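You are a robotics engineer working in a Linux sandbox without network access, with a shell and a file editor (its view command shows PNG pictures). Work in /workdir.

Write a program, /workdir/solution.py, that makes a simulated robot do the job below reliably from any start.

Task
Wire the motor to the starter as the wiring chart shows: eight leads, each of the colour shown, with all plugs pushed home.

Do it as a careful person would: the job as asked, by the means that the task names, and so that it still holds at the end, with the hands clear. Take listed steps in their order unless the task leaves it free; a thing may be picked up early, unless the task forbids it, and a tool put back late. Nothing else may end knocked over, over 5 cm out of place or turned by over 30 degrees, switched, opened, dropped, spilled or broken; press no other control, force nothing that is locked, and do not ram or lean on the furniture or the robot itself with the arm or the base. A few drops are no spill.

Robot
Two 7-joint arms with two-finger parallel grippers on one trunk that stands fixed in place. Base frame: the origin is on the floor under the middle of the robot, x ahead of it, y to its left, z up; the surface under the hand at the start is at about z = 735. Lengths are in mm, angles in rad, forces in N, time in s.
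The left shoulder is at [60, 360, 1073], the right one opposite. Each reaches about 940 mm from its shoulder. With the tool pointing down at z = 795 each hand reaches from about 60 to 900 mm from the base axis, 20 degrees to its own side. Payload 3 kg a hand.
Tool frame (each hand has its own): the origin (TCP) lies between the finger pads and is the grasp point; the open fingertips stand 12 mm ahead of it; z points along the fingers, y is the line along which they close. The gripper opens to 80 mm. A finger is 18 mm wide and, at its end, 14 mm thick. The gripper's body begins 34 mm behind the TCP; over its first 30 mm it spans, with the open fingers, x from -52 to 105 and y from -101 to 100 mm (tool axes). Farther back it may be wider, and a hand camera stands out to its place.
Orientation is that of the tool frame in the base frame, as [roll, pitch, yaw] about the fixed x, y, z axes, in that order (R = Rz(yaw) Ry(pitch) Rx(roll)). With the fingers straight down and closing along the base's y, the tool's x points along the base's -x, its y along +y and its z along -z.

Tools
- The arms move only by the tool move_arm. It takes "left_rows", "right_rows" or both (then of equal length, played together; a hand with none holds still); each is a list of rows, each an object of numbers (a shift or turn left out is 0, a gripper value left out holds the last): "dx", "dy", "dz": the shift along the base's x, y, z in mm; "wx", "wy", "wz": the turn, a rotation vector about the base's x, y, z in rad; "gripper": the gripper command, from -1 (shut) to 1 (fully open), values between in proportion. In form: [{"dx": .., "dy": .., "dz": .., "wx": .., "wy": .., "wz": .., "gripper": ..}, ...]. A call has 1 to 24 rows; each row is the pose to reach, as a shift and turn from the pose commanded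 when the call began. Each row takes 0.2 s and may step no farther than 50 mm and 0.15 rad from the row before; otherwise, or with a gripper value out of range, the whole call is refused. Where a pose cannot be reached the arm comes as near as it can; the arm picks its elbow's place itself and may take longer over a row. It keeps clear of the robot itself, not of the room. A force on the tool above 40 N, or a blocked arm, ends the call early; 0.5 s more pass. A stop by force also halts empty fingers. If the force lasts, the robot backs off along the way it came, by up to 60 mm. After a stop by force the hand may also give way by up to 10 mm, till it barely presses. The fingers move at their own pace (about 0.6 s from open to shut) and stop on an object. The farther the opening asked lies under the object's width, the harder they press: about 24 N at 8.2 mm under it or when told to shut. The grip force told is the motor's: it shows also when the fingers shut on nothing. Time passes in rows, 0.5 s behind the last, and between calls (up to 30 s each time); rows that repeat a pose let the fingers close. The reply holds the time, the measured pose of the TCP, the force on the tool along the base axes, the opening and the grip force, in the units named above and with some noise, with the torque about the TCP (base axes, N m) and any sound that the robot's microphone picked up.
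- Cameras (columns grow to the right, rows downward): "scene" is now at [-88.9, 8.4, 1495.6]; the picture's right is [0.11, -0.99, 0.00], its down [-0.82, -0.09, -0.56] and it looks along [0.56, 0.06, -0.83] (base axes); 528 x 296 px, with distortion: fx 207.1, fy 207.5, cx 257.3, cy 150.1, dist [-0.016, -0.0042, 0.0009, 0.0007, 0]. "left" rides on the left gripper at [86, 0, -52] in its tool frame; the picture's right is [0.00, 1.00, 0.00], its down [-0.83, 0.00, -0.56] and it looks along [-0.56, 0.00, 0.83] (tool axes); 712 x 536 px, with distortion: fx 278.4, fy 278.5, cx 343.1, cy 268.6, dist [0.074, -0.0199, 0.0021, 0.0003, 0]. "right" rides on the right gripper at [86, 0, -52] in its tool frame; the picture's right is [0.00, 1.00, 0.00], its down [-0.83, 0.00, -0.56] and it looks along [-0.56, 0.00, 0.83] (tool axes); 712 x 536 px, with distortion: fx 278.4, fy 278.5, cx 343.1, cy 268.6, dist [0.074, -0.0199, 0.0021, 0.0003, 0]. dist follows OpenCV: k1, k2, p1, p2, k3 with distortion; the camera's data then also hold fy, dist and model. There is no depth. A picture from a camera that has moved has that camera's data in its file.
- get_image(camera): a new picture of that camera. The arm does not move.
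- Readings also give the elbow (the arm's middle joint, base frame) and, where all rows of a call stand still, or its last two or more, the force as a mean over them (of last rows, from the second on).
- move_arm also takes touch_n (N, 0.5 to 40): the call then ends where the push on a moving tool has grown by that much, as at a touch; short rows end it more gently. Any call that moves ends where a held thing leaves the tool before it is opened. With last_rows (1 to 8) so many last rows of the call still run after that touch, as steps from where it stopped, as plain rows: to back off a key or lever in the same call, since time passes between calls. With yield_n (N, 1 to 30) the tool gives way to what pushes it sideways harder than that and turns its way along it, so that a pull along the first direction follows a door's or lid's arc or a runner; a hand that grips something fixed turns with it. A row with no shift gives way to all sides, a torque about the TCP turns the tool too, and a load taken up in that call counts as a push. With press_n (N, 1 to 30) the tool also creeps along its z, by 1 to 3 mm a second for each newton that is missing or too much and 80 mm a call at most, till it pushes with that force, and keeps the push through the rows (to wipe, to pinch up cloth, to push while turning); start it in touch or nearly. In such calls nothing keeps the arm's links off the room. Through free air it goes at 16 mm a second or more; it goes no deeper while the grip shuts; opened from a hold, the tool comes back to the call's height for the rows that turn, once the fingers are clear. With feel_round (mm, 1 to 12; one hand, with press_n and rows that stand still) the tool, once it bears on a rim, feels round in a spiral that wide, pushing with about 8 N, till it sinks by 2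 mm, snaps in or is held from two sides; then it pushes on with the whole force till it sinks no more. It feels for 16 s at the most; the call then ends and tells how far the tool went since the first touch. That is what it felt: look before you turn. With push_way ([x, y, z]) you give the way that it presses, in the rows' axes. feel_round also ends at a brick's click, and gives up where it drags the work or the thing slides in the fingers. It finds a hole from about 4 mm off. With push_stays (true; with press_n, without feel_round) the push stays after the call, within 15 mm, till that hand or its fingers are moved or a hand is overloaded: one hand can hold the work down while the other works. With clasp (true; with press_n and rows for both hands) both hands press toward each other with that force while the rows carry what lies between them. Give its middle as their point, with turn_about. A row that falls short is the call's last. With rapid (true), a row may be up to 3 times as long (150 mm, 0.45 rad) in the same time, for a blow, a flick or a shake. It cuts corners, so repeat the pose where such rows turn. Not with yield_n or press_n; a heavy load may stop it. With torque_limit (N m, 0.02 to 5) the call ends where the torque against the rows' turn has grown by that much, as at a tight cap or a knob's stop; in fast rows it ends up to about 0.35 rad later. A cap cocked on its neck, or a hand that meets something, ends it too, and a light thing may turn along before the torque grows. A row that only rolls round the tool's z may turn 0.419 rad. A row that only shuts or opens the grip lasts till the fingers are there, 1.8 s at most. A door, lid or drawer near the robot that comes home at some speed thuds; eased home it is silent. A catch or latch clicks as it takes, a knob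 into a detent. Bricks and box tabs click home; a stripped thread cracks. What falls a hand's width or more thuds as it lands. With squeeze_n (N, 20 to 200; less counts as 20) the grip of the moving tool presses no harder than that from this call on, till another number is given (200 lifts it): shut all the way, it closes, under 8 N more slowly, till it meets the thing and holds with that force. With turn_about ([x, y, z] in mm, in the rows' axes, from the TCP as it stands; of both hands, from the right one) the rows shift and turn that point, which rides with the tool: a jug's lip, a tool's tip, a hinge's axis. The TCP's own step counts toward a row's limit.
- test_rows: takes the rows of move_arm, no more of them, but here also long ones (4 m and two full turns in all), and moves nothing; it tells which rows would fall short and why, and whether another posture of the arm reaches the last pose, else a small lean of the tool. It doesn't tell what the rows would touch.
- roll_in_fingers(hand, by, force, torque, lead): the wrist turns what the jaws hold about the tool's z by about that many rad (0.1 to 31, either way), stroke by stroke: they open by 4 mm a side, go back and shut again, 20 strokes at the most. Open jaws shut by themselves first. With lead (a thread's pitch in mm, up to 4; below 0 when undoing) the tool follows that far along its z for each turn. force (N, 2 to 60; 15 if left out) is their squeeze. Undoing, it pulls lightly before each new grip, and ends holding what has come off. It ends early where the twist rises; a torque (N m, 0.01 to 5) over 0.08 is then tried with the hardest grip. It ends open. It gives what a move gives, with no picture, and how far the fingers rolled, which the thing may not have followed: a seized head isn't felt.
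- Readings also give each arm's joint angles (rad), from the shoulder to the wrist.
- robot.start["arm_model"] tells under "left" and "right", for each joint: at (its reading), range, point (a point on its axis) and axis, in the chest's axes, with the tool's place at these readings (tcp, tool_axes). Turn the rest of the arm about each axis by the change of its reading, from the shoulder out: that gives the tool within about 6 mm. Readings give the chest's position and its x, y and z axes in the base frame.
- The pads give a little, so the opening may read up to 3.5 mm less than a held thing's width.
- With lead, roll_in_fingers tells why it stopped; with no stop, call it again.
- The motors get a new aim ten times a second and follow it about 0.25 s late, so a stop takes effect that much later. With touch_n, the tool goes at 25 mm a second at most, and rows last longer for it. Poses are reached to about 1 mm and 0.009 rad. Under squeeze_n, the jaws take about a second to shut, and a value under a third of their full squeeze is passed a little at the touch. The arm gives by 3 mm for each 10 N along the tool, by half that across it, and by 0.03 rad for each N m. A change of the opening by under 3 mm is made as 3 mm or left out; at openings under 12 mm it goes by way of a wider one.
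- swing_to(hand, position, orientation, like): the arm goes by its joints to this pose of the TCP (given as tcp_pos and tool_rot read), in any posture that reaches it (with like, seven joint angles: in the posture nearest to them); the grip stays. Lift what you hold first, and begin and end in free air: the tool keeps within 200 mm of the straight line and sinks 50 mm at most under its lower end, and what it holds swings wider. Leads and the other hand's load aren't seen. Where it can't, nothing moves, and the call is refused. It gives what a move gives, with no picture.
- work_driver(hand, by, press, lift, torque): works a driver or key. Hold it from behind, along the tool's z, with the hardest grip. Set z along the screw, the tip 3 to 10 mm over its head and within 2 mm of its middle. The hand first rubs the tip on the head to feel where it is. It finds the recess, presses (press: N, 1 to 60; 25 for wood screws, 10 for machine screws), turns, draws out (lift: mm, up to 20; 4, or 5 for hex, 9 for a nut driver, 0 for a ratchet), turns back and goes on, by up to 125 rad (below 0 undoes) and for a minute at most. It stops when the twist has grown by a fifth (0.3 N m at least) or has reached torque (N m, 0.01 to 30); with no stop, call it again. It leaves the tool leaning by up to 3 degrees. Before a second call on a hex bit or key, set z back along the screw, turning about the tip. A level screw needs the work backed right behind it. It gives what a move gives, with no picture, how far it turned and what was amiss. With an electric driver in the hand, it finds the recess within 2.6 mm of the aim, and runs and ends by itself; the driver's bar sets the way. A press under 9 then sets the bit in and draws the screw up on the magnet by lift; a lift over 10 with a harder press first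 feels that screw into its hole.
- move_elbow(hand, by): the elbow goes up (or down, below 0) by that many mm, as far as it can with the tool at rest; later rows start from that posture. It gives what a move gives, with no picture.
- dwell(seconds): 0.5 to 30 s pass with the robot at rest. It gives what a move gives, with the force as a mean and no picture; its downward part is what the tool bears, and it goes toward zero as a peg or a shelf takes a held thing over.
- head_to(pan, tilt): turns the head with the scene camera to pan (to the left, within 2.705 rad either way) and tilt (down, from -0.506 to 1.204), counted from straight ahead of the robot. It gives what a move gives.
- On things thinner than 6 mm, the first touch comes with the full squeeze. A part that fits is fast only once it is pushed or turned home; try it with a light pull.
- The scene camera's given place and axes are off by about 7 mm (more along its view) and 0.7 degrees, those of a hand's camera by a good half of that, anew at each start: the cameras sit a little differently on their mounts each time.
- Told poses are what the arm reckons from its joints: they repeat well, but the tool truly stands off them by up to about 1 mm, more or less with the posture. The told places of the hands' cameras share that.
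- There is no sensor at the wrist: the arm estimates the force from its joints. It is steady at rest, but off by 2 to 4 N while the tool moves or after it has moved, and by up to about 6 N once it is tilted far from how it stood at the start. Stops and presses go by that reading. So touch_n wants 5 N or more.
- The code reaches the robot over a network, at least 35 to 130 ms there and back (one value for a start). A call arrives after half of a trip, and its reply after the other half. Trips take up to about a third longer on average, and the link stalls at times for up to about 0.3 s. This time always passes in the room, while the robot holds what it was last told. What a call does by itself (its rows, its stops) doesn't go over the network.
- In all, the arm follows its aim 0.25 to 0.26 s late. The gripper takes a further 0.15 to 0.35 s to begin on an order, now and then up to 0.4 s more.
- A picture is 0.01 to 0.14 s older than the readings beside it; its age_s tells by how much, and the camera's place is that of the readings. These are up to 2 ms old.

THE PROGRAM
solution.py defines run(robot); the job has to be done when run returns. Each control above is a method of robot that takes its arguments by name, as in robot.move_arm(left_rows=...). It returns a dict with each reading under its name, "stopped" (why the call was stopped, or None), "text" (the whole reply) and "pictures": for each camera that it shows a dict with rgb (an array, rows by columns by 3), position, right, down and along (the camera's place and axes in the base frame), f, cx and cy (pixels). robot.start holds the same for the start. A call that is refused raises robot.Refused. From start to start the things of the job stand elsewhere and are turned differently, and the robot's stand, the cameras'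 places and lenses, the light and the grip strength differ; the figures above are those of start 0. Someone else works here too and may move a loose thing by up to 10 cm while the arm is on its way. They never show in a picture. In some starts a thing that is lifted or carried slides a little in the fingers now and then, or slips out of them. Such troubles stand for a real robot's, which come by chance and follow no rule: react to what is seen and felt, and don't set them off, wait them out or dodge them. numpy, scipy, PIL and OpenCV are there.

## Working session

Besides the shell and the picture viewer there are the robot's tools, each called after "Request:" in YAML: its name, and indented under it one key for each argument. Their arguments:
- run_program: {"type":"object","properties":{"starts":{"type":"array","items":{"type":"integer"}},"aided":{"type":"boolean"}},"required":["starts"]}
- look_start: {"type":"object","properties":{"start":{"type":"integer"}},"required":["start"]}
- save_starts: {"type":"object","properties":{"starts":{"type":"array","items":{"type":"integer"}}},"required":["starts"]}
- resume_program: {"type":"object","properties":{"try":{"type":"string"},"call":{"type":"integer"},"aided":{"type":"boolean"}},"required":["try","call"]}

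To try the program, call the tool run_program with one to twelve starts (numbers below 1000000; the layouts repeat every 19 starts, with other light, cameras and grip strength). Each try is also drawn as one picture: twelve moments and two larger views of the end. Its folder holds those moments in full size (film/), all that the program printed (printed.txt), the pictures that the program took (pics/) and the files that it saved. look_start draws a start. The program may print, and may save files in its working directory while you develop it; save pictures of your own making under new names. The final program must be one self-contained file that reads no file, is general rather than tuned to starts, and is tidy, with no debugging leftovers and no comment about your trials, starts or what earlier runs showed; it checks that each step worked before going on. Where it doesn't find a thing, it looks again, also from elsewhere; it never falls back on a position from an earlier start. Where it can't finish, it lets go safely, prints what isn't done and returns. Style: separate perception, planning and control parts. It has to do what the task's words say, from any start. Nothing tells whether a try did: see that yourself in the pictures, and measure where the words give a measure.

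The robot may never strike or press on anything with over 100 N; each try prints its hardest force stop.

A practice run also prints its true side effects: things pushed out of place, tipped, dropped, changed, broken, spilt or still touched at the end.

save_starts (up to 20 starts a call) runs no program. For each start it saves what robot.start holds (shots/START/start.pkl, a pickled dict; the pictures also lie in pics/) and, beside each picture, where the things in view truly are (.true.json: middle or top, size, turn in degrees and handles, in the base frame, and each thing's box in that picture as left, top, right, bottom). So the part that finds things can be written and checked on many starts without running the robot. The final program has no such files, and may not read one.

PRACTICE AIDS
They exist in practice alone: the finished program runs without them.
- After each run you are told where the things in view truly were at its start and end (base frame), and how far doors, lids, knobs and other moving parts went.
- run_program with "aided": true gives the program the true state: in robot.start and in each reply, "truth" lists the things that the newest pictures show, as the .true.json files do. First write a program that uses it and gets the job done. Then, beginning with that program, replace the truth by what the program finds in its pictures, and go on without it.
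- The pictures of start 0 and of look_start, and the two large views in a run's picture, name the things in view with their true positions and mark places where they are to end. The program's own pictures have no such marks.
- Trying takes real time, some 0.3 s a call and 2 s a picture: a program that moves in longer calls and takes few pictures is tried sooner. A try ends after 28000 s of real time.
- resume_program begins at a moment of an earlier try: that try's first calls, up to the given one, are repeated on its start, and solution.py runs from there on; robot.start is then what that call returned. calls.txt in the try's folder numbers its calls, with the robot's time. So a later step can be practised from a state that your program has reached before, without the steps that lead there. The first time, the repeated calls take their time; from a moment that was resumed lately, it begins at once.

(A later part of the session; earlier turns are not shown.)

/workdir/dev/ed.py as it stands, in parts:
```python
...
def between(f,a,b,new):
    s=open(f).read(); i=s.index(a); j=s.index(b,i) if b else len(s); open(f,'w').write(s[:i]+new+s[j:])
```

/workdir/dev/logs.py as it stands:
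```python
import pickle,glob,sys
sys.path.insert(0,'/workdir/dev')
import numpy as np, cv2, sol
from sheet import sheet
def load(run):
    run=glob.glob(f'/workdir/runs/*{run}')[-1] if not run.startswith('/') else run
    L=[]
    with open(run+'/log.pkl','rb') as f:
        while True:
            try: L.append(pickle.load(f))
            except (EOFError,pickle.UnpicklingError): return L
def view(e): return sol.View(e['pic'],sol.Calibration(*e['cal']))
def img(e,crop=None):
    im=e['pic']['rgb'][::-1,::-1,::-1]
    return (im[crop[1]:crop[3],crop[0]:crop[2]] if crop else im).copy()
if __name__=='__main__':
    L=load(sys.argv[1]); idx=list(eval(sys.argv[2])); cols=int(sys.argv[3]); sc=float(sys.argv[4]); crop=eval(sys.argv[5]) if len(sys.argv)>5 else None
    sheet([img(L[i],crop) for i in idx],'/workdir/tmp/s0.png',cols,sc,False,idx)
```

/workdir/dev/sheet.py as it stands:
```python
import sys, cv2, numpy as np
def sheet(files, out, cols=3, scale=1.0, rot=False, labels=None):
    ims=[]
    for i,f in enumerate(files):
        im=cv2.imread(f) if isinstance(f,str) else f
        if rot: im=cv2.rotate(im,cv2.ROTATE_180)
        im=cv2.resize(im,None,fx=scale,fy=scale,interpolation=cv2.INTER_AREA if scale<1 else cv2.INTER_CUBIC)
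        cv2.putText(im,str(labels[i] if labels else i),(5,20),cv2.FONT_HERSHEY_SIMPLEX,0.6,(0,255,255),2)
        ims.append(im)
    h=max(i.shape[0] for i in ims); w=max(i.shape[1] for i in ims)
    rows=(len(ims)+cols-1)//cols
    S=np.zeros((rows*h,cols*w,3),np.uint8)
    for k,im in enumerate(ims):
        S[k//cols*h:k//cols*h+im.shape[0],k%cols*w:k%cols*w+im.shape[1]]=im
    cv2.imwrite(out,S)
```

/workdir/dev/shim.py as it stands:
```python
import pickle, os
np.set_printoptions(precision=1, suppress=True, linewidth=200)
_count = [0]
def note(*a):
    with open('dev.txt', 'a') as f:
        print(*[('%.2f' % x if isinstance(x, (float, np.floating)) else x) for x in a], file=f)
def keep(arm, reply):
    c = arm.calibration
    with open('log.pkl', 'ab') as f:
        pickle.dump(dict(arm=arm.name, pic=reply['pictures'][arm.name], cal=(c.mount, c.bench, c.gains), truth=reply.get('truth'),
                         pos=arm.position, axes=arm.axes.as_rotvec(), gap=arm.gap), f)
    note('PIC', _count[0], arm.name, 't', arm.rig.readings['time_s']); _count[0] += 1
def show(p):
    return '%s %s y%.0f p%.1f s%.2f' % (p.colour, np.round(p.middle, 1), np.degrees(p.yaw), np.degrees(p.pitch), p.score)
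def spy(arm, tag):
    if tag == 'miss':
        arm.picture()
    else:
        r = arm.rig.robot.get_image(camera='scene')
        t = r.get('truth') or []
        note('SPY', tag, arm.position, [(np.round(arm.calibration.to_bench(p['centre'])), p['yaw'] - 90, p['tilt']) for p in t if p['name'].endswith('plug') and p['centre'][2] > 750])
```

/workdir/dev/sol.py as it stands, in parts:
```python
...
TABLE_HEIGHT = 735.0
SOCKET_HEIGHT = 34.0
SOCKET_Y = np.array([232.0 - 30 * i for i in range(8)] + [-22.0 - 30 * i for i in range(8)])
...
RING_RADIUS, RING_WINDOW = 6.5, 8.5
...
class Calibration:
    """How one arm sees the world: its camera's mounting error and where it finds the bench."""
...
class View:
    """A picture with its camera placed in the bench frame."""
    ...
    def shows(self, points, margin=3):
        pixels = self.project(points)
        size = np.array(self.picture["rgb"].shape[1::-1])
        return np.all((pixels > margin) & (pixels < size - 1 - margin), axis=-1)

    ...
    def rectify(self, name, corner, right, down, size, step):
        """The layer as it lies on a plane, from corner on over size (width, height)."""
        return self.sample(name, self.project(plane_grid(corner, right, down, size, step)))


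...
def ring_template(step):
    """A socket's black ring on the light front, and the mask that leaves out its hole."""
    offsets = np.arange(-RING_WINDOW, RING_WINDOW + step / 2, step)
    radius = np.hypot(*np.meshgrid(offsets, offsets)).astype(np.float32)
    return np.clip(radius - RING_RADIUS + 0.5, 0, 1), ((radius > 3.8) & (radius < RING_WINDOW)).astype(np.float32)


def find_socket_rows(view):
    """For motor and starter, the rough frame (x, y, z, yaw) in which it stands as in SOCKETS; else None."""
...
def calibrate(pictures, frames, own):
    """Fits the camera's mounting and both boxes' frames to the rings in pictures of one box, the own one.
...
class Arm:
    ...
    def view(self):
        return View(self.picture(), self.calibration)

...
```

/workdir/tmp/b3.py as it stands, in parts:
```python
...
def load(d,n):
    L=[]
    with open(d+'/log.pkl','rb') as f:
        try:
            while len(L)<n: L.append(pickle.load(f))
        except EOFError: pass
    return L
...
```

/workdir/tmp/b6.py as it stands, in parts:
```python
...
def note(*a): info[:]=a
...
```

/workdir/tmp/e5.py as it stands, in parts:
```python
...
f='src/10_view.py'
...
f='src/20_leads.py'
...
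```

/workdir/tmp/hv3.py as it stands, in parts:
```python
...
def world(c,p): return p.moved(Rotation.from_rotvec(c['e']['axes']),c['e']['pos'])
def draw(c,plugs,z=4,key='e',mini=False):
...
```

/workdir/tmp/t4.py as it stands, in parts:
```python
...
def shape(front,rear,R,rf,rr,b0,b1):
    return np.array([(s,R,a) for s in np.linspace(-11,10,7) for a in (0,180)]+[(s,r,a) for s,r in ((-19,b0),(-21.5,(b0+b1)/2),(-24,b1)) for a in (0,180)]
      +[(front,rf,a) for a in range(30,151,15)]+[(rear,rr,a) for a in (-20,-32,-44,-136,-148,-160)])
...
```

```bash
cd /workdir && cat > tmp/k3.py <<'E'
import sys,glob; sys.path.insert(0,'dev')
from sol import *
import sol, pickle
cases=pickle.load(open('tmp/calcases.pkl','rb'))
def rows(view,floor=0.4,blur=0):
    template, _ = ring_template(1.0)
    if blur: template=cv2.GaussianBlur(template,(0,0),blur)
    places = np.array([[(x, y, SOCKET_HEIGHT) for y in range(700, -500, -1)] for x in range(350, 950, 2)])
    size = (places.shape[1] - 1 + 2 * RING_WINDOW, 2 * RING_WINDOW)
    strips = (view.rectify("grey", first + RING_WINDOW * (Y + Z), -Y, -Z, size, 1.0) for first in places[:, 0])
    likeness = np.vstack([cv2.matchTemplate(strip, template, cv2.TM_CCOEFF_NORMED) for strip in strips])
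    rings = cv2.dilate(np.maximum(likeness - floor, 0) * view.shows(places), np.ones((1, 3)))
    yaws = np.radians(np.arange(-30, 31))
    totals = np.array([sum(np.roll(rings, (round(y * np.sin(yaw) / 2), round(y * np.cos(yaw))), axis=(0, 1))
                           for y in SOCKET_Y[:8] - SOCKET_Y[:8].mean()) for yaw in yaws])
    out=[]
    for _ in range(3):
        turn, row, column = np.unravel_index(totals.argmax(), totals.shape)
        t=totals[turn,row,column]
        nb=max(totals[:,:,max(column-45,0):column-15].max(),totals[:,:,column+15:column+45].max())
        out.append('%.1f(%.1f) %d,%d'%(t,nb,*places[row,column][:2]))
        totals[:, :, max(column - 220, 0):column + 220] = 0
    return ' | '.join(out)
for d,arm,s,P,cal in cases[::3]+[c for c in cases if c[4] is None]:
    print(d[5:],arm,rows(View(s['pic'],Calibration())),'  ##  ',rows(View(P[0]['pic'],Calibration())))
E
time python3 tmp/k3.py | cut -c1-200
```

```text
023_start11 left 4.2(3.8) 690,175 | 3.5(3.4) 690,-93 | 0.9(0.9) 686,462   ##   3.7(3.5) 688,175 | 2.9(2.9) 688,-65 | 0.6(0.5) 684,401
024_start15 right 4.4(3.9) 678,-88 | 4.3(3.9) 678,168 | 0.9(0.9) 688,461   ##   4.6(4.0) 676,-86 | 4.4(3.9) 676,169 | 0.5(0.4) 818,-311
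024_start19 left 4.4(3.9) 564,264 | 4.4(3.8) 566,11 | 0.7(0.5) 712,504   ##   4.3(4.0) 568,265 | 3.6(3.4) 570,8 | 0.7(0.6) 566,490
024_start2 right 3.7(3.4) 574,-142 | 3.4(3.4) 574,119 | 0.6(0.6) 616,398   ##   3.2(3.0) 580,129 | 2.4(2.3) 580,-107 | 0.7(0.6) 598,-352
024_start22 left 4.2(3.7) 516,166 | 4.2(3.7) 518,-85 | 0.7(0.5) 904,391   ##   4.1(3.9) 516,168 | 3.5(3.3) 518,-84 | 0.6(0.6) 514,391
024_start23 right 4.2(3.7) 576,268 | 4.1(3.7) 576,8 | 0.7(0.7) 784,542   ##   4.0(3.6) 578,270 | 3.4(3.3) 580,9 | 0.5(0.4) 880,-228
024_start25 left 4.4(4.0) 622,118 | 4.4(3.8) 622,-138 | 0.9(0.9) 640,426   ##   4.1(3.8) 626,118 | 3.8(3.8) 626,-111 | 0.7(0.6) 624,346
024_start28 right 4.4(3.9) 568,-85 | 4.3(3.9) 568,168 | 0.6(0.6) 590,414   ##   4.2(3.9) 568,-86 | 4.0(3.8) 568,168 | 0.5(0.5) 824,389
024_start33 left 3.5(3.4) 566,11 | 2.8(2.8) 564,255 | 0.7(0.7) 732,531   ##   3.2(3.2) 564,-9 | 2.5(2.3) 560,265 | 0.6(0.5) 562,514
027_start28 right 4.4(3.9) 568,-85 | 4.3(3.8) 568,168 | 0.7(0.7) 764,389   ##   4.2(3.9) 568,-86 | 4.1(3.9) 568,168 | 0.5(0.4) 896,-306
028_start40 left 4.0(3.7) 568,-131 | 3.5(3.3) 568,115 | 0.7(0.7) 590,471   ##   3.4(3.3) 564,-126 | 2.4(2.4) 562,118 | 0.7(0.6) 566,369
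028_start41 right 4.3(3.9) 526,167 | 3.8(3.5) 528,-92 | 0.9(0.8) 930,-330   ##   4.1(3.8) 528,171 | 3.7(3.4) 530,-88 | 0.5(0.5) 696,451
028_start43 left 4.0(3.7) 626,-42 | 3.7(3.5) 630,219 | 0.8(0.8) 864,502   ##   3.3(3.2) 628,-19 | 2.8(2.8) 630,245 | 0.6(0.5) 636,477
028_start44 right 4.5(3.9) 618,-142 | 4.4(4.0) 618,110 | 0.8(0.8) 638,412   ##   4.4(3.8) 620,-143 | 4.4(3.8) 622,111 | 0.5(0.5) 892,381
028_start46 left 4.4(3.9) 676,265 | 4.4(3.9) 676,9 | 0.8(0.8) 692,-335   ##   4.4(4.0) 676,265 | 3.7(3.7) 678,35 | 0.6(0.6) 722,513
028_start48 left 4.5(4.0) 568,270 | 4.3(3.8) 570,14 | 0.6(0.6) 768,539   ##   4.4(3.9) 572,269 | 3.8(3.8) 574,40 | 0.6(0.5) 618,521
028_start50 right 4.4(3.9) 726,-38 | 4.3(3.8) 728,220 | 0.9(0.9) 732,504   ##   4.2(3.8) 724,-37 | 4.0(3.7) 726,222 | 0.4(0.4) 906,-257
028_start54 left 4.4(3.8) 616,-39 | 4.1(3.6) 612,211 | 0.7(0.6) 646,-273   ##   3.9(3.9) 616,185 | 3.6(3.3) 620,-38 | 0.7(0.6) 610,440
028_start47 left 2.5(2.4) 586,198 | 2.4(2.4) 586,-135 | 0.8(0.5) 806,433   ##   2.4(2.4) 594,7 | 1.7(1.6) 592,287 | 1.0(0.7) 592,-239
real	1m27.603s
user	0m51.996s
sys	0m35.497s
```

```bash
cd /workdir && cat dev/ed.py && python3 - <<'E'
import sys; sys.path.insert(0,'dev')
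from ed import *
between('src/10_view.py','    yaws = np.radians(np.arange(-30, 31))\n','    return [np.append(middle - hand_axes',
'''    totals, yaws = np.zeros((2, *rings.shape))
    for yaw, scale in product(np.radians(np.arange(-30, 31, 2)), np.linspace(0.92, 1.08, 9)):
        total = sum(np.roll(rings, (round(y * np.sin(yaw) / 2), round(y * np.cos(yaw))), axis=(0, 1))
                    for y in scale * (SOCKET_Y[:8] - SOCKET_Y[:8].mean()))
        yaws[total > totals] = yaw
        totals = np.maximum(totals, total)
    rows = []
    for _ in range(2):
        row, column = np.unravel_index(totals.argmax(), totals.shape)
        note("row", totals[row, column], places[row, column], np.degrees(yaws[row, column]))  #DEV
        if totals[row, column] < 2.5:
            return None
        rows.append((column, places[row, column], yaws[row, column]))
        totals[:, max(column - 220, 0):column + 220] = 0
''')
E
grep -n "def find_socket_rows" -A 30 src/10_view.py; python3 dev/build.py; cat > tmp/k4.py <<'E'
import sys,glob,time; sys.path.insert(0,'dev')
from sol import *
import sol, pickle
cases=pickle.load(open('tmp/calcases.pkl','rb'))
N=[]
sol.note=lambda *a: N.append(a)
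for d,arm,s,P,cal in [c for c in cases if c[4] is None]+[c for c in cases if c[0][-2:] in ('33','40','t2','11','50')]:
    N.clear(); t=time.time()
    fr=find_socket_rows(View(s['pic'],Calibration())); dt=time.time()-t
    own=0 if arm=='left' else 1
    f=fr and calibrate([p['pic'] for p in P],np.array(fr)+TABLE_HEIGHT*np.append(Z,0),own)
    print(d[5:],arm,['%.1f %s %.0f'%(n[1],n[2][:2],n[3]) for n in N if n[0]=='row'],N[-1][1:],f and (f.bench[:3],f.mount[:3],np.degrees(f.mount[3:])),'%.1fs'%dt)
E
python3 tmp/k4.py | cut -c1-260
```

```text
def sub(f,a,b):
    s=open(f).read(); assert s.count(a)==1,(f,a,s.count(a)); open(f,'w').write(s.replace(a,b))
def between(f,a,b,new):
    s=open(f).read(); i=s.index(a); j=s.index(b,i) if b else len(s); open(f,'w').write(s[:i]+new+s[j:])
144:def find_socket_rows(view):
145-    """For motor and starter, the rough frame (x, y, z, yaw) in which it stands as in SOCKETS; else None."""
146-    template, _ = ring_template(1.0)
147-    places = np.array([[(x, y, SOCKET_HEIGHT) for y in range(700, -500, -1)] for x in range(350, 950, 2)])
148-    size = (places.shape[1] - 1 + 2 * RING_WINDOW, 2 * RING_WINDOW)
149-    strips = (view.rectify("grey", first + RING_WINDOW * (Y + Z), -Y, -Z, size, 1.0) for first in places[:, 0])
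150-    likeness = np.vstack([cv2.matchTemplate(strip, template, cv2.TM_CCOEFF_NORMED) for strip in strips])
151-    rings = cv2.dilate(np.maximum(likeness - 0.4, 0) * view.shows(places), np.ones((1, 3)))
152-    totals, yaws = np.zeros((2, *rings.shape))
153-    for yaw, scale in product(np.radians(np.arange(-30, 31, 2)), np.linspace(0.92, 1.08, 9)):
154-        total = sum(np.roll(rings, (round(y * np.sin(yaw) / 2), round(y * np.cos(yaw))), axis=(0, 1))
155-                    for y in scale * (SOCKET_Y[:8] - SOCKET_Y[:8].mean()))
156-        yaws[total > totals] = yaw
157-        totals = np.maximum(totals, total)
158-    rows = []
159-    for _ in range(2):
160-        row, column = np.unravel_index(totals.argmax(), totals.shape)
161-        note("row", totals[row, column], places[row, column], np.degrees(yaws[row, column]))  #DEV
162-        if totals[row, column] < 2.5:
163-            return None
164-        rows.append((column, places[row, column], yaws[row, column]))
165-        totals[:, max(column - 220, 0):column + 220] = 0
166-    return [np.append(middle - hand_axes(yaw).apply(SOCKETS[sockets].mean(axis=0)), yaw)
167-            for sockets, (_, middle, yaw) in zip(BOXES, sorted(rows, key=lambda found: found[0]))]
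168-
169-
170-def bench_frame(frames):
171-    """One frame for boxes that stand out of line: as the squarer one is turned, as deep as the rear one."""
172-    frames = np.array(frames)
173-    yaw = min(frames[:, 3], key=abs)
174-    middle = frames[:, :3].mean(axis=0)Traceback (most recent call last):
  File "/workdir/tmp/k4.py", line 12, in <module>
    print(d[5:],arm,['%.1f %s %.0f'%(n[1],n[2][:2],n[3]) for n in N if n[0]=='row'],N[-1][1:],f and (f.bench[:3],f.mount[:3],np.degrees(f.mount[3:])),'%.1fs'%dt)
                                                                                    ~^^^^
IndexError: list index out of range
```

```bash
cd /workdir && cat dev/build.py; grep -c "#DEV" dev/sol.py
```

```text
import sys,glob,re
final='--final' in sys.argv; extra=[a for a in sys.argv[1:] if not a.startswith('--')]
parts=[open(f).read().rstrip('\n') for f in sorted(glob.glob('/workdir/src/*.py'))]
src='\n\n\n'.join(parts)+'\n'
clean=''.join(l for l in src.splitlines(True) if '#DEV' not in l)
open('/workdir/dev/sol.py','w').write(clean)
out=clean if final else src+'\n\n'+'\n\n'.join(open(f).read() for f in ['/workdir/dev/shim.py']+extra)
open('/workdir/solution.py','w').write(out)
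compile(out,'solution.py','exec')
0
```

```bash
cd /workdir && python3 - <<'E'
s=open('dev/build.py').read()
s=s.replace("open('/workdir/dev/sol.py','w').write(clean)","open('/workdir/dev/sol.py','w').write(src+'\\n\\ndef note(*a): pass\\ndef keep(*a): pass\\ndef show(p): return \"%s %s y%.1f p%.1f s%.2f\" % (p.colour, np.round(p.middle, 1), np.degrees(p.yaw), np.degrees(p.pitch), p.score)\\nnp.set_printoptions(precision=1, suppress=True, linewidth=200)\\n')")
open('dev/build.py','w').write(s)
E
python3 dev/build.py; python3 tmp/k4.py | cut -c1-260
```

```text
028_start47 left ['4.4 [586. 167.] 0', '4.4 [ 586. -103.] 0'] (72, np.float64(72.0), np.float64(0.8934771347493324)) (array([573.6,  40.8, 735.5]), array([ 4.6, -3.7,  9.6]), array([ 0.5,  0.3, -0.2])) 2.2s
023_start11 left ['4.4 [690. 176.] 2', '4.3 [692. -93.] 0'] (77, np.float64(77.0), np.float64(0.7888615885309491)) (array([677. ,  48.2, 735.2]), array([ 1.2, -7.3, -0.3]), array([-0.1,  0.1,  0.4])) 2.0s
023_start11 right ['4.4 [672. 169.] 2', '4.3 [674. -91.] 0'] (81, np.float64(80.0), np.float64(1.252450364927654)) (array([672.1,  39.4, 735.4]), array([ 0.7,  0.4, -1.2]), array([-0.1,  0.4,  0.4])) 2.1s
024_start2 left ['4.4 [574. 113.] 0', '4.4 [ 576. -145.] 0'] (80, np.float64(79.5), np.float64(1.0323026277791882)) (array([572.3, -10.7, 736.3]), array([ 2.1, -2.2,  1.2]), array([-0.3,  0.2,  0.2])) 2.1s
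024_start2 right ['4.3 [574. 120.] 0', '4.3 [ 576. -143.] 0'] (76, np.float64(76.0), np.float64(0.5230583420781159)) (array([571.3,  -9.4, 735.5]), array([-0.7, -3.4,  8.7]), array([-0.3,  0.1, -0.1])) 2.0s
024_start33 left ['4.3 [566.  12.] 0', '4.2 [564. 254.] 0'] (76, np.float64(76.0), np.float64(0.6736520825381831)) (array([572.7, 139.8, 735.8]), array([-0.6,  3.4, -8.5]), array([-0.2,  0.6,  0.2])) 1.9s
024_start33 right ['4.3 [564. 254.] 0', '4.3 [564.   7.] 0'] (81, np.float64(80.5), np.float64(1.0553293371611971)) (array([572.9, 139. , 735.2]), array([ 4.1,  2.3, -1.9]), array([-0.4,  0.3,  0. ])) 2.3s
027_start33 left ['4.3 [566.  12.] 0', '4.2 [564. 255.] 0'] (76, np.float64(76.0), np.float64(0.9182402389584468)) (array([572.1, 139.4, 736. ]), array([-0.4,  3.5, -8.7]), array([-0.2,  0.5,  0.3])) 2.0s
027_start33 right ['4.2 [564.   8.] 0', '4.2 [564. 254.] 0'] (80, np.float64(80.0), np.float64(0.7133186443477939)) (array([573.3, 138.7, 735.5]), array([ 3.5,  3.3, -1.8]), array([-0.4,  0.3, -0.1])) 2.3s
028_start40 left ['4.4 [568. 115.] 0', '4.4 [ 568. -131.] 0'] (78, np.float64(78.0), np.float64(0.439153267684691)) (array([571.6, -10.2, 735.2]), array([-1.5,  0.6, -8.8]), array([-0.3,  0.2,  0.1])) 2.5s
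028_start40 right ['4.5 [ 568. -140.] 0', '4.4 [566. 116.] 0'] (83, np.float64(83.0), np.float64(0.8137843114318457)) (array([570. ,  -9.5, 735. ]), array([-0.9,  1.1,  4.9]), array([-0.2,  0.4, -0.1])) 2.3s
028_start50 left ['4.4 [710. -39.] 0', '4.4 [708. 212.] 0'] (74, np.float64(74.0), np.float64(0.36503125870046915)) (array([722.3,  90.5, 736.2]), array([1.5, 4.2, 4.4]), array([-0.3,  0.2,  0.2])) 2.7s
028_start50 right ['4.4 [728. 221.] 0', '4.4 [726. -38.] 0'] (79, np.float64(79.0), np.float64(0.6393846037888125)) (array([722.5,  90.8, 735.5]), array([-0.1,  2.1,  4. ]), array([ 0.3,  0. , -0.3])) 2.5s
```

```bash
cd /workdir && awk '/STEP.*white/{f=1} f' runs/028_start48/dev.txt | grep -v '^move\|^box\|^PIC\|^down' | cut -c1-170 | tail -90
```

```text
held yellow [ 3.2  0.  -8.2] y0 p-0.2 s0.68 | firm yellow [ 3.3  1.1 -8.2] y-0 p-0.3 s0.99
probe 3.81 [-4.1  1.3 -0.2] [ 9.1  0.6 -0.7]
push 13.97 [-13.6   2.7   2.9] heard: snap
seated 3 yellow [-14.8 142.   34. ] y0 p0.1 s0.65 out -0.33
SURVEY [0, 1, 2, 3, 4, 5, 8, 9, 10, 11, 12, 13] [('green', 2, 9.0), ('white', 2, 0.0)]
STEP 1 white [-88.5 489.    6. ] y0 p0.0 s1.27 -> 15 [array([ -80.1, -231.4,  140. ])] cost 2.22
close white [-94.3 490.1   6. ] y-0 p0.0 s0.99 crowd 0.14 back 3.00 lean 0.00
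shut 10.10 37.10
held white [  3.8   0.  -11.1] y0 p0.1 s0.99 | firm white [11.4  0.8 -7.7] y0 p-0.1 s1.02
probe -3.66 [1.1 1.7 1.5] [0.9 0.2 0.6]
feel 18.58 [ 23.1  -2.9 -10.4]
push 18.58 [1.4 1.4 4.1] 
held white [11.4  0.8 -7.7] y0 p-0.1 s1.02 | firm white [  8.2   1.5 -12.5] y1 p-20.4 s1.08
MISHAP a white plug has slid too far in the fingers
SURVEY [0, 1, 2, 3, 4, 5, 8, 9, 10, 11, 12, 13] [('green', 2, 12.0), ('white', 2, 0.0)]
STEP 1 white [-67.5 394.5   6. ] y-22 p0.0 s1.23 -> 7 [array([-81.2,  22.2, 140. ])] cost 0.37
MISHAP a white plug is no longer where it was
SURVEY [0, 1, 2, 3, 4, 5, 8, 9, 10, 11, 12, 13] [('green', 2, 11.0), ('white', 2, 0.0)]
STEP 1 white [-60.  451.5   6. ] y-7 p0.0 s1.25 -> 7 [array([-81.2,  22.2, 140. ])] cost 2.00
close white [-66.8 453.2   9.1] y-10 p10.7 s0.96 crowd 0.24 back 3.00 lean 0.00
shut 0.00 25.70
MISHAP the fingers missed a white plug
SURVEY [0, 1, 2, 3, 4, 5, 8, 9, 10, 11, 12, 13] [('green', 2, 10.0), ('white', 2, 0.0)]
STEP 1 white [-61.5 390.    6. ] y-30 p0.0 s1.20 -> 7 [array([-81.2,  22.2, 140. ])] cost 6.63
close white [-65.2 392.7   6. ] y-33 p0.0 s0.99 crowd 0.07 back 3.00 lean 0.00
MISHAP something is in the fingers' way
SURVEY [0, 1, 2, 3, 4, 5, 8, 9, 10, 11, 12, 13] [('green', 2, 7.0), ('white', 2, 0.0)]
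STEP 1 green [-97.5 393.    6. ] y-30 p0.0 s1.03 -> 14 [array([ -81.4, -201.8,  140. ])] cost 10.44
close green [-99.7 395.4   6. ] y-29 p-0.0 s0.68 crowd 0.11 back 3.00 lean 0.00
shut 10.30 36.80
held green [  3.    0.  -11.3] y0 p-0.0 s0.68 | firm green [  3.1   1.3 -11.3] y0 p0.5 s0.97
probe 3.85 [-4.2  2.5  0. ] [ 8.9  0.5 -0.9]
push 13.90 [-12.9   5.4   3.3] heard: snap
seated 14 green [ -15.4 -201.6   34.1] y-1 p0.3 s0.64 out -0.34
swing left [-0.478, -0.29, -0.293, 2.402, -0.094, 1.018, -0.707] None 1174.50
SURVEY [0, 1, 2, 3, 4, 5, 8, 9, 10, 11, 12, 13, 14] [('green', 1, 0.0), ('white', 2, 0.0)]
STEP 1 green [-178.5   52.5    6. ] y82 p0.0 s1.10 -> 6 [] cost 0.00
close green [-179.7   54.9    6. ] y85 p-0.0 s0.74 crowd 0.00 back 3.00 lean 0.00
shut 10.60 36.80
held green [ 3.1  0.  -8.5] y0 p0.2 s0.74 | firm green [ 2.9  1.  -8.8] y-0 p-0.2 s0.93
probe 3.96 [-1.3  2.8  2.9] [ 8.8  0.5 -0.8]
push 14.23 [-13.4   3.8   4.9] heard: snap
seated 6 green [-15.1  52.1  34.1] y-0 p0.3 s0.64 out -0.32
SURVEY [0, 1, 2, 3, 4, 5, 6, 8, 9, 10, 11, 12, 13, 14] [('white', 2, 0.0)]
STEP 1 Grip(place=array([-113.9,  455. ,    4. ]), yaw=np.float64(-0.6544931513010541), lean=0.0, cost=13.8) -> None [array([-141.2,  450. ,   40. ])] cost 16.80
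MISHAP something is in the fingers' way
SURVEY [0, 1, 2, 3, 4, 5, 6, 8, 9, 10, 11, 12, 13, 14] [('white', 2, 0.0)]
STEP 1 Grip(place=array([-104.3,  505.3,    4. ]), yaw=np.float64(-0.9250298217538094), lean=0.0, cost=14.2) -> None [array([-141.2,  450. ,   40. ])] cost 17.20
shut on cable 2.40 [-105.2  505.5   12.5]
swing left [-0.463, -0.286, -0.311, 2.396, -0.094, 1.021, -0.71] None 1288.70
SURVEY [0, 1, 2, 3, 4, 5, 6, 8, 9, 10, 11, 12, 13, 14] [('white', 2, 0.0)]
STEP 1 Grip(place=array([-69.2, 342. ,   4. ]), yaw=np.float64(-0.36652446111562087), lean=0.0, cost=12.2) -> None [array([-141.2,  450. ,   40. ])] cost 15.20
shut on cable 5.90 [-68.8 342.   12.3]
SURVEY [0, 1, 2, 3, 4, 5, 6, 8, 9, 10, 11, 12, 13, 14] [('white', 2, 0.0)]
STEP 1 white [-91.5 346.5   6. ] y-30 p0.0 s1.18 -> 7 [array([-81.2,  21.9, 140. ])] cost 0.00
MISHAP a white plug is no longer where it was
SURVEY [0, 1, 2, 3, 4, 5, 6, 8, 9, 10, 11, 12, 13, 14] [('white', 2, 0.0)]
STEP 1 white [-115.5  466.5    6. ] y45 p0.0 s1.13 -> 7 [array([-81.2,  21.9, 140. ])] cost 4.00
close white [-120.9  464.3    6. ] y42 p-0.0 s0.99 crowd 0.00 back 3.00 lean 0.00
shut 10.60 37.30
held white [ 3.4  0.  -8. ] y0 p-0.2 s0.99 | firm white [ 3.8  1.1 -7.9] y0 p0.2 s1.11
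probe 2.55 [0.9 1.8 0.3] [ 7.7  0.6 -0.3]
feel 9.99 [15.2  0.9 -0.1]
push 14.97 [-8.6  1.9  2.9] heard: snap
seated 7 white [-15.8  21.8  34. ] y-0 p-0.1 s0.98 out -0.44
swing left [-0.468, -0.283, -0.304, 2.391, -0.101, 1.023, -0.707] None 1409.70
SURVEY [0, 1, 2, 3, 4, 5, 6, 7, 8, 9, 10, 11, 12, 13, 14] [('white', 1, 99.0)]
STEP 1 white [-190.5 -169.5    6. ] y-120 p0.0 s0.83 -> 15 [] cost 0.70
close white [-190.  -166.7    6. ] y-123 p-0.0 s0.96 crowd 0.00 back 3.00 lean 0.00
shut 10.60 37.50
held white [ 2.9  0.  -8.2] y0 p0.2 s0.96 | firm white [ 2.6  0.8 -8.5] y-0 p0.5 s1.02
probe 3.61 [-5.6  2.   1. ] [ 8.4  0.5 -0.9]
push 13.79 [-14.7   5.    4.9] heard: snap
seated 15 white [ -16.6 -231.3   34. ] y-1 p-0.0 s0.98 out -0.12
seated 0 red [-15.3 232.1  34. ] y0 p0.0 s0.68 out -0.75
seated 1 yellow [-14.6 202.3  34. ] y0 p0.0 s0.63 out -0.69
seated 2 blue [-15.2 172.   34.1] y0 p0.2 s0.63 out -0.31
seated 3 yellow [-14.8 142.   34.1] y0 p0.2 s0.63 out -0.28
seated 4 blue [-15.5 111.9  34.1] y0 p0.3 s0.65 out -0.16
seated 5 red [-15.  82.  34.] y-0 p0.1 s0.67 out -0.32
seated 6 green [-14.8  52.   34.1] y-0 p0.3 s0.63 out -0.46
seated 7 white [-15.6  21.7  34. ] y0 p0.0 s0.98 out -0.33
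seated 8 red [-13.2 -21.   34. ] y-1 p0.1 s0.68 out -0.06
seated 9 yellow [-13.3 -50.9  34. ] y-1 p0.2 s0.65 out 0.09
seated 10 blue [-14.1 -81.1  34.1] y-1 p0.3 s0.64 out -0.00
seated 11 red [ -14.2 -111.1   34. ] y-1 p0.2 s0.69 out -0.13
seated 12 yellow [ -13.3 -140.9   34. ] y-1 p0.0 s0.63 out 0.19
seated 13 blue [ -14.4 -170.9   34.1] y-1 p0.3 s0.60 out 0.44
seated 14 green [ -14.2 -201.4   34.1] y-1 p0.2 s0.57 out 0.41
seated 15 white [ -15.2 -231.1   34. ] y-0 p-0.0 s0.89 out -0.05
```

```bash
cd /workdir && awk '/STEP 1 white \[-88.5 489/{f=1} f' runs/028_start48/dev.txt | grep -v '^box' | cut -c1-130 | grep -v "^move" | head -60 | grep -n "PIC\|MISH\|held\|close\|down"
```

```text
2:PIC 159 left t 951.50
3:PIC 160 left t 953.70
4:close white [-94.3 490.1   6. ] y-0 p0.0 s0.99 crowd 0.14 back 3.00 lean 0.00
5:down 0.00 [-0.3 -0.   1.8]
6:down [-30.    0.2  -0. ] [-29.9   0.   -0.5]
8:PIC 161 left t 980.40
9:PIC 162 left t 982.50
10:held white [  3.8   0.  -11.1] y0 p0.1 s0.99 | firm white [11.4  0.8 -7.7] y0 p-0.1 s1.02
14:PIC 163 left t 1005.80
15:PIC 164 left t 1008.10
16:held white [11.4  0.8 -7.7] y0 p-0.1 s1.02 | firm white [  8.2   1.5 -12.5] y1 p-20.4 s1.08
17:MISHAP a white plug has slid too far in the fingers
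18:PIC 165 left t 1030.60
19:PIC 166 right t 1031.80
20:PIC 167 left t 1035.10
21:PIC 168 right t 1036.30
24:PIC 169 left t 1045.10
25:PIC 170 left t 1047.30
26:MISHAP a white plug is no longer where it was
27:PIC 171 left t 1053.30
28:PIC 172 right t 1054.40
29:PIC 173 left t 1057.80
30:PIC 174 right t 1059.00
33:PIC 175 left t 1068.00
34:PIC 176 left t 1070.10
35:close white [-66.8 453.2   9.1] y-10 p10.7 s0.96 crowd 0.24 back 3.00 lean 0.00
36:down 0.00 [-0.1  0.2  7.4]
37:down [-49.3   8.3  -0. ] [-48.7   8.5   0.1]
39:MISHAP the fingers missed a white plug
40:PIC 177 left t 1087.20
41:PIC 178 right t 1088.30
42:PIC 179 left t 1091.60
43:PIC 180 right t 1092.80
46:PIC 181 left t 1101.40
47:PIC 182 left t 1103.60
48:close white [-65.2 392.7   6. ] y-33 p0.0 s0.99 crowd 0.07 back 3.00 lean 0.00
49:down 0.00 [ 0.  -0.   7.7]
50:down [-42.   27.1  -0. ] [-41.6  26.8   7.3]
51:MISHAP something is in the fingers' way
52:PIC 183 left t 1116.70
53:PIC 184 right t 1117.80
54:PIC 185 left t 1121.00
55:PIC 186 right t 1122.20
58:PIC 187 left t 1131.30
59:PIC 188 left t 1134.20
60:close green [-99.7 395.4   6. ] y-29 p-0.0 s0.68 crowd 0.11 back 3.00 lean 0.00
```

```bash
cd /workdir && python3 dev/logs.py 028_start48 "[159,160,161,162,163,164,165,169,170,175,176,181]" 4 0.6
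```

```text
(no output)
```

View /workdir/tmp/s0.png

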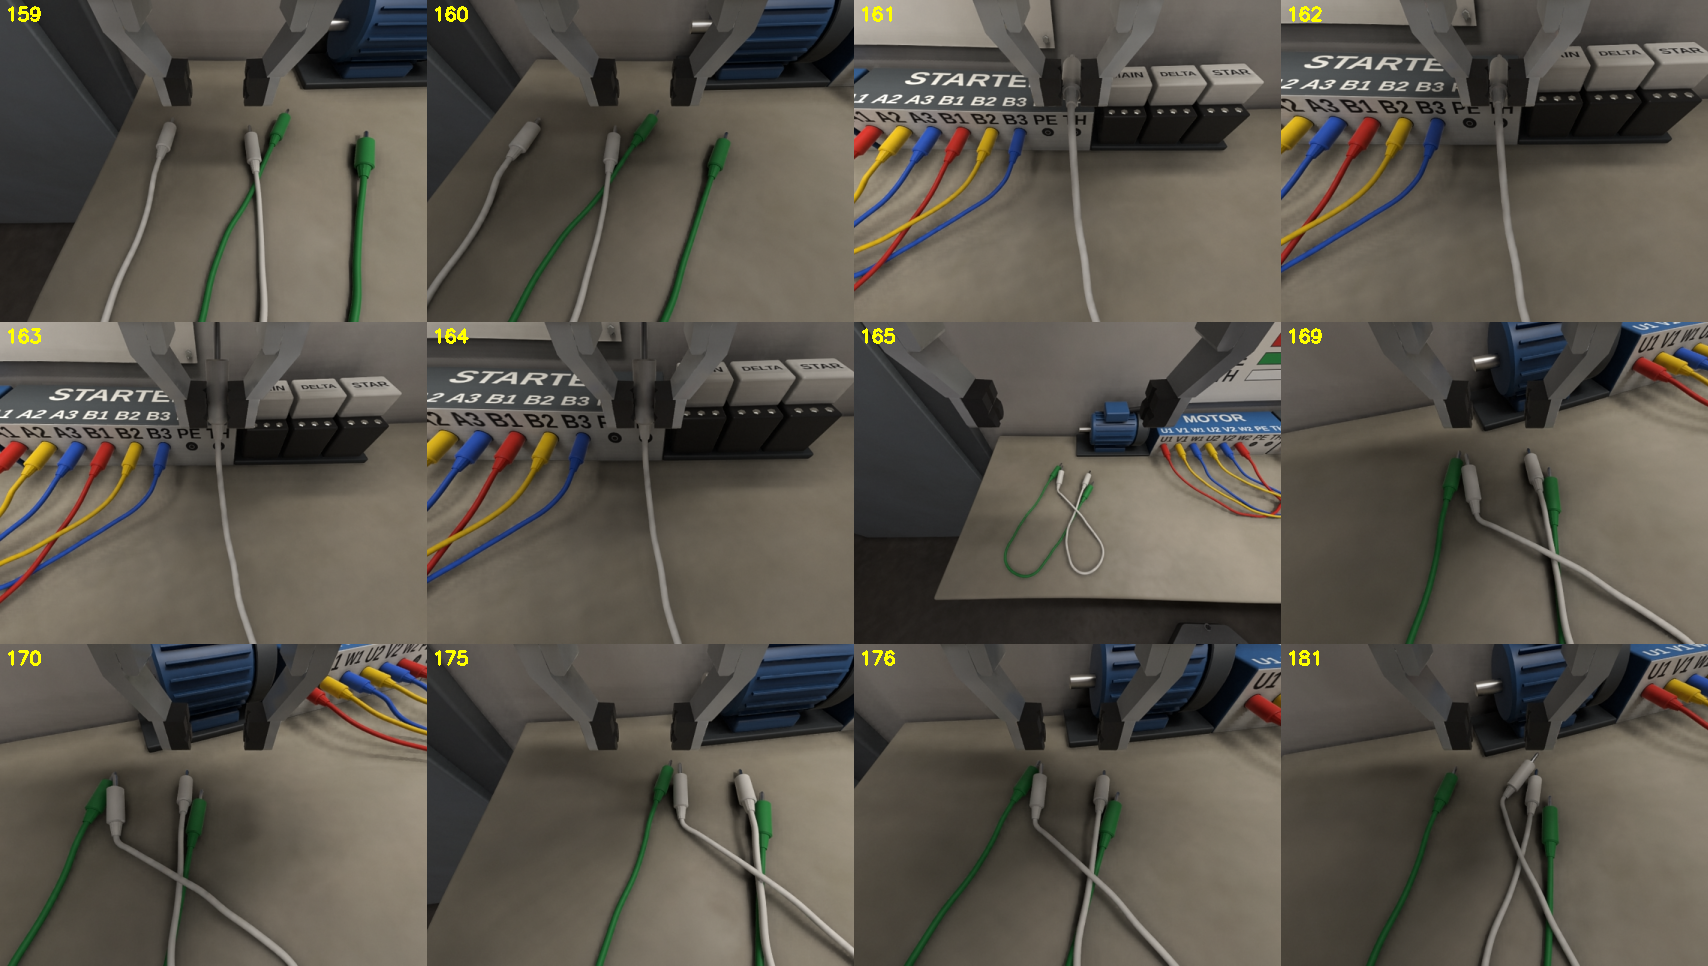

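```bash
cd /workdir && cat tmp/hv2.py tmp/hv3.py tmp/hv5.py
```

```text
import sys,re; sys.path.insert(0,'dev'); sys.path.insert(0,'tmp')
from logs import *
from sol import *
import pickle,os
def cases(runs,colour):
    out=[]
    for d in sorted(sum([glob.glob(f'/workdir/runs/{r}_start*') for r in runs],[])):
        if not os.path.exists(d+'/log.pkl'): continue
        T=open(d+'/dev.txt').read().splitlines(); L=None
        for i,l in enumerate(T):
            if l.startswith('PIC'): k=int(l.split()[1])
            if l.startswith('held ') and re.match(colour,l[5:]):
                L=L or load(d)
                P=[Plug(m[0],np.array(m[1].split(),float),np.radians(float(m[2])),np.radians(float(m[3]))) for m in re.findall(r'(\w+) \[([^\]]*)\] y(\S+) p(\S+) s',l)]
                after=[x for x in T[i+1:i+40] if not x.startswith(('move','PIC','box'))]
                after=after[:next((j for j,x in enumerate(after) if x.startswith(('seated','MISHAP','held'))),0)+1]
                out.append(dict(name=d.split('/')[-1]+':%d'%k,e0=L[k-1],e=L[k],was=P[0],fit=P[1],after=after))
    return out
if __name__=='__main__':
    C=cases(['023','024','027','028'],'white'); pickle.dump(C,open('/workdir/tmp/white.pkl','wb')); print(len(C))
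    C=cases(['024','028'],'red|yellow|blue|green')[::5]; pickle.dump(C,open('/workdir/tmp/col.pkl','wb')); print(len(C))
import sys,re; sys.path.insert(0,'dev')
from logs import *
from sol import *
def world(c,p): return p.moved(Rotation.from_rotvec(c['e']['axes']),c['e']['pos'])
def draw(c,plugs,z=4,key='e',mini=False):
    e=c[key]; v=view(c['e']); rgb=e['pic']['rgb']
    if mini: rgb=np.minimum(rgb,c['e0']['pic']['rgb'])
    im=cv2.resize(rgb[...,::-1],None,fx=z,fy=z,interpolation=cv2.INTER_CUBIC)
    im=np.clip(im*(200/np.percentile(rgb[340:470,310:380],99)),0,255).astype(np.uint8)
    for p,col in plugs:
        ax=heading(p.yaw,p.pitch); side=unit(np.cross(ax,v.origin-p.middle)); up=np.cross(side,ax)
        for s,r,a in np.vstack([PLUG_OUTLINE,PLUG_RIM,[(PIN_TIP,0,0)]]):
            q=v.project(p.middle+s*ax+r*(np.cos(np.radians(a))*side+np.sin(np.radians(a))*up))
            cv2.circle(im,tuple(((q+0.5)*z-0.5).astype(int).tolist()),1,col,-1)
    cx,cy=v.project(world(c,c['was']).middle).astype(int); return im[(cy-70)*z:(cy+45)*z,(cx-32)*z:(cx+32)*z][::-1,::-1].copy()
if __name__=='__main__':
    C=pickle.load(open('tmp/white.pkl','rb'))
    S=[c for c in C if abs(c['fit'].pitch-c['was'].pitch)>0.04][:10]
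    sheet([draw(c,[(world(c,c['fit']),(0,0,255)),(world(c,c['was']),(0,255,0))],5) for c in S],'tmp/s0.png',5,1,False,[c['name'][4:]+' %.1f'%np.degrees(c['fit'].pitch) for c in S])
import sys; sys.path.insert(0,'dev'); sys.path.insert(0,'tmp')
from hv3 import *
import sol
from multiprocessing import Pool
C=pickle.load(open('tmp/white.pkl','rb')); K=pickle.load(open('tmp/col.pkl','rb'))
O=sol.PLUG_OUTLINE.copy()
def layer(v,v0,kind):
    g=np.minimum(dimmest(v.layer('rgb')),dimmest(v0.layer('rgb')))
    if kind[0]=='log': return kind[1]*np.log(g+15)
    k,s=kind
    return k*g/(cv2.GaussianBlur(g,(0,0),s)+15)
def one(a):
    c,kind,grow,rw=a
    v,v0=view(c['e']),view(c['e0']); guess=world(c,c['was'])
    sol.PLUG_OUTLINE=O+[0,grow,0]
    if guess.colour=='white': v._layers['white']=layer(v,v0,kind)
    else: v.dim_to(v0,guess.colour)
    v.dim_to(v0,'light')
    slid = max((fit_plug([v], replace(guess, pitch=guess.pitch + tip), np.array([3, 2, 2, 0.015, 0.08]), rw) for tip in (-0.1, 0.0, 0.1)), key=lambda plug: plug.score)
    return np.r_[slid.middle-guess.middle,np.degrees(slid.pitch-guess.pitch),(slid.at(PIN_TIP)-guess.at(PIN_TIP))[2],slid.score]
if __name__=='__main__':
    np.set_printoptions(precision=2,suppress=True,linewidth=200)
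    with Pool(2) as P:
        for S,kind,grow,rw in [(K,None,0,.3),(C,('log',3),0.3,.3),(C,('log',1),0.3,.3),(C,('log',1),0.5,.3),(C,('log',0.6),0.4,.15),(C,(0.6,12),0.25,.3),(C,(0.6,12),0.25,.15),(C,(0.4,12),0.3,.1)]:
            R=np.array(P.map(one,[(c,kind,grow,rw) for c in S]))
            print(kind,grow,rw,'med',np.median(R,0),'mad',1.48*np.median(np.abs(R-np.median(R,0)),0),'n>2.6deg',np.sum(np.abs(R[:,3])>2.6), np.sort(R[np.abs(R[:,3])>2.6,3]).round(1))
```

```bash
cd /workdir && cat > tmp/hv6.py <<'E'
import sys; sys.path.insert(0,'dev'); sys.path.insert(0,'tmp')
from hv3 import *
C=pickle.load(open('tmp/white.pkl','rb'))
for c in C:
    d=c['fit'].middle-c['was'].middle; dp=np.degrees(c['fit'].pitch-c['was'].pitch)
    if np.abs(d[[0,2]]).max()>1.6 or abs(dp)>2: print(c['name'],c['was'].middle,d,'%.1f'%dp,[a[:42] for a in c['after'][:3]])
print(len(C))
S=[c for c in C if c['name'] in ('028_start48:162','028_start48:164','028_start51:56','028_start51:58','028_start51:54')]
S+=[c for c in C if c['name'].startswith('028_start48')][-2:]
sheet([draw(c,[(world(c,c['fit']),(0,0,255)),(world(c,c['was']),(0,255,0))],5) for c in S],'tmp/s0.png',7,0.8,False,[c['name'][4:]+' %.1f'%np.degrees(c['fit'].pitch) for c in S])
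E
python3 tmp/hv6.py
```

```text
023_start11:48 [ 2.8  0.  -8.5] [ 2.3  0.1 -1.2] 3.2 ['probe 4.75 [-0.6  2.7  1. ] [10.   0.1 -1.', 'push 15.70 [-9.6  1.4  1.7] heard: snap', 'seated 15 white [ -19.6 -235.8   34. ] y-0']
023_start11:57 [ 3.   0.  -8.1] [1.1 0.5 0.1] 3.1 ['probe 1.55 [ 0.7  1.1 -0.2] [ 6.5 -0.   0.', 'feel 7.89 [12.9  1.1  0.5]', 'push 14.95 [-11.1   1.6   2.2] heard: snap']
024_start2:177 [ 3.3  0.  -8. ] [ 1.1  0.6 -0.1] 3.5 ['probe 2.29 [-0.8  0.7  0.7] [6.8 0.  0.4]', 'feel 9.70 [14.3 -0.2  0.9]', 'push 15.14 [-9.6  0.7  1. ] heard: snap']
024_start20:171 [ 2.7  0.  -8.8] [ 1.8 -0.4 -0.7] 3.3 ['probe 4.89 [-3.9 -2.1 -1.8] [10.  -0.7 -0.', 'push 12.73 [-22.5  -0.1   3.8] ', 'push 13.72 [-19.2  -1.1   0.4]  0.00']
024_start23:173 [ 2.3  0.  -8.4] [ 2.8  0.1 -1. ] 3.1 ['probe 4.50 [-4.8 -4.4 -1.5] [ 9.5 -0.5 -0.', 'push 12.91 [-20.   -3.4   1.8] ', 'push 16.96 [-10.7   0.7  -2.3] heard: snap']
024_start24:66 [ 2.8  0.  -8.4] [ 1.8  0.7 -0.7] 3.3 ['probe 4.62 [-5.4  0.7  0.7] [ 9.5  0.7 -0.', 'push 14.19 [-13.3  -2.1   1.2] ', 'push 16.78 [-15.8  -2.8   1.8] heard: snap']
024_start30:54 [ 2.7  0.  -8.4] [ 2.   0.1 -0.8] 3.2 ['probe 4.84 [-3.6  0.3  1.2] [ 9.8  0.5 -0.', 'push 15.49 [-10.1  -0.7   0.2] heard: snap', 'seated 15 white [ -19.2 -234.9   34. ] y0 ']
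024_start30:63 [ 3.7  0.  -7.8] [ 1.3 -0.3  0.3] 2.6 ['probe 0.62 [-0.2  0.1  0.4] [5.7 0.5 0.4]', 'feel 7.79 [12.9 -0.1  1.3]', 'push 14.43 [-11.8  -0.1   2. ] heard: snap']
027_start28:154 [ 2.8  0.  -7.4] [1.1 0.7 0. ] -2.9 ['probe 2.48 [-3.3  0.4  0.6] [ 7.7  0.7 -1.', 'feel 10.14 [15.4  1.7 -0.8]', 'push 14.70 [-9.8  0.   1.9] heard: snap']
027_start28:163 [ 3.4  0.  -8.2] [ 2.3 -0.7  0.1] 1.9 ['probe 4.28 [-2.8 -2.5  0.6] [ 8.9 -0.7  0.', 'push 14.36 [-11.1   0.    4.2] heard: snap', 'seated 7 white [-12.9  21.5  34. ] y0 p-0.']
028_start41:165 [  3.1   0.  -11.3] [1.3 0.3 0.2] 2.6 ['probe 0.96 [-0.1 -0.1  0.8] [5.9 0.3 0.1]', 'feel 7.93 [12.9  0.3  1.3]', 'push 14.25 [-6.8 -0.   0.7] heard: snap']
028_start42:177 [  3.2   0.  -10.6] [-0.1  0.3 -0.9] 3.4 ['probe 4.12 [-3.4 -1.4  1.2] [ 9.5 -0.4 -0.', 'push 15.03 [-8.3  0.2 -0.6] heard: snap', 'seated 7 white [-15.4  21.9  34. ] y0 p0.0']
028_start43:66 [ 2.4  0.  -8.9] [ 1.1  0.5 -0.2] 2.9 ['probe 4.24 [-6.3 -1.4  1.1] [9.6 0.3 0.2]', 'push 15.21 [-12.2  -2.9   1.5] heard: snap', 'seated 7 white [-14.6  22.7  34. ] y0 p-0.']
028_start46:57 [ 2.8  0.  -8.4] [ 2.8  1.4 -1.1] 3.0 ['probe 2.40 [-0.4 -0.7 -0.8] [7.2 0.6 0.3]', 'feel 10.77 [15.8  0.1 -2.4]', 'push 12.40 [-16.8  -4.9   5.9] ']
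028_start48:162 [  3.8   0.  -11.1] [7.6 0.8 3.4] -0.2 ['probe -3.66 [1.1 1.7 1.5] [0.9 0.2 0.6]', 'feel 18.58 [ 23.1  -2.9 -10.4]', 'push 18.58 [1.4 1.4 4.1] ']
028_start48:164 [11.4  0.8 -7.7] [-3.2  0.7 -4.8] -20.3 ['MISHAP a white plug has slid too far in th']
028_start51:48 [ 3.   0.  -7.7] [ 3.2  0.7 -1.9] 3.1 ['probe 5.57 [-2.2  1.9 -2. ] [10.6  1.1 -1.', 'push 12.60 [-17.5   3.5   4.7] ', 'push 14.40 [-18.2   2.7   5.3]  0.00']
028_start51:56 [ 3.   0.  -7.7] [ 3.8  0.1 -3.4] -7.1 ['probe 5.44 [ 1.  -3.6  1.1] [10.3 -0.1 -1.', 'push 18.16 [-2.1 -1.3  0.9] ', 'push 20.86 [-1.  -1.9 -1.3]  0.00']
028_start51:58 [  6.8   0.1 -11.1] [-3.9  0.2 -2.4] -4.7 ['probe 5.18 [-1.3 -0.7 -2.3] [10.6 -0.6 -0.', 'push 17.38 [-0.4 -1.8 -1.2] ', 'push 20.08 [-1.1 -1.1 -1. ]  0.00']
53
```

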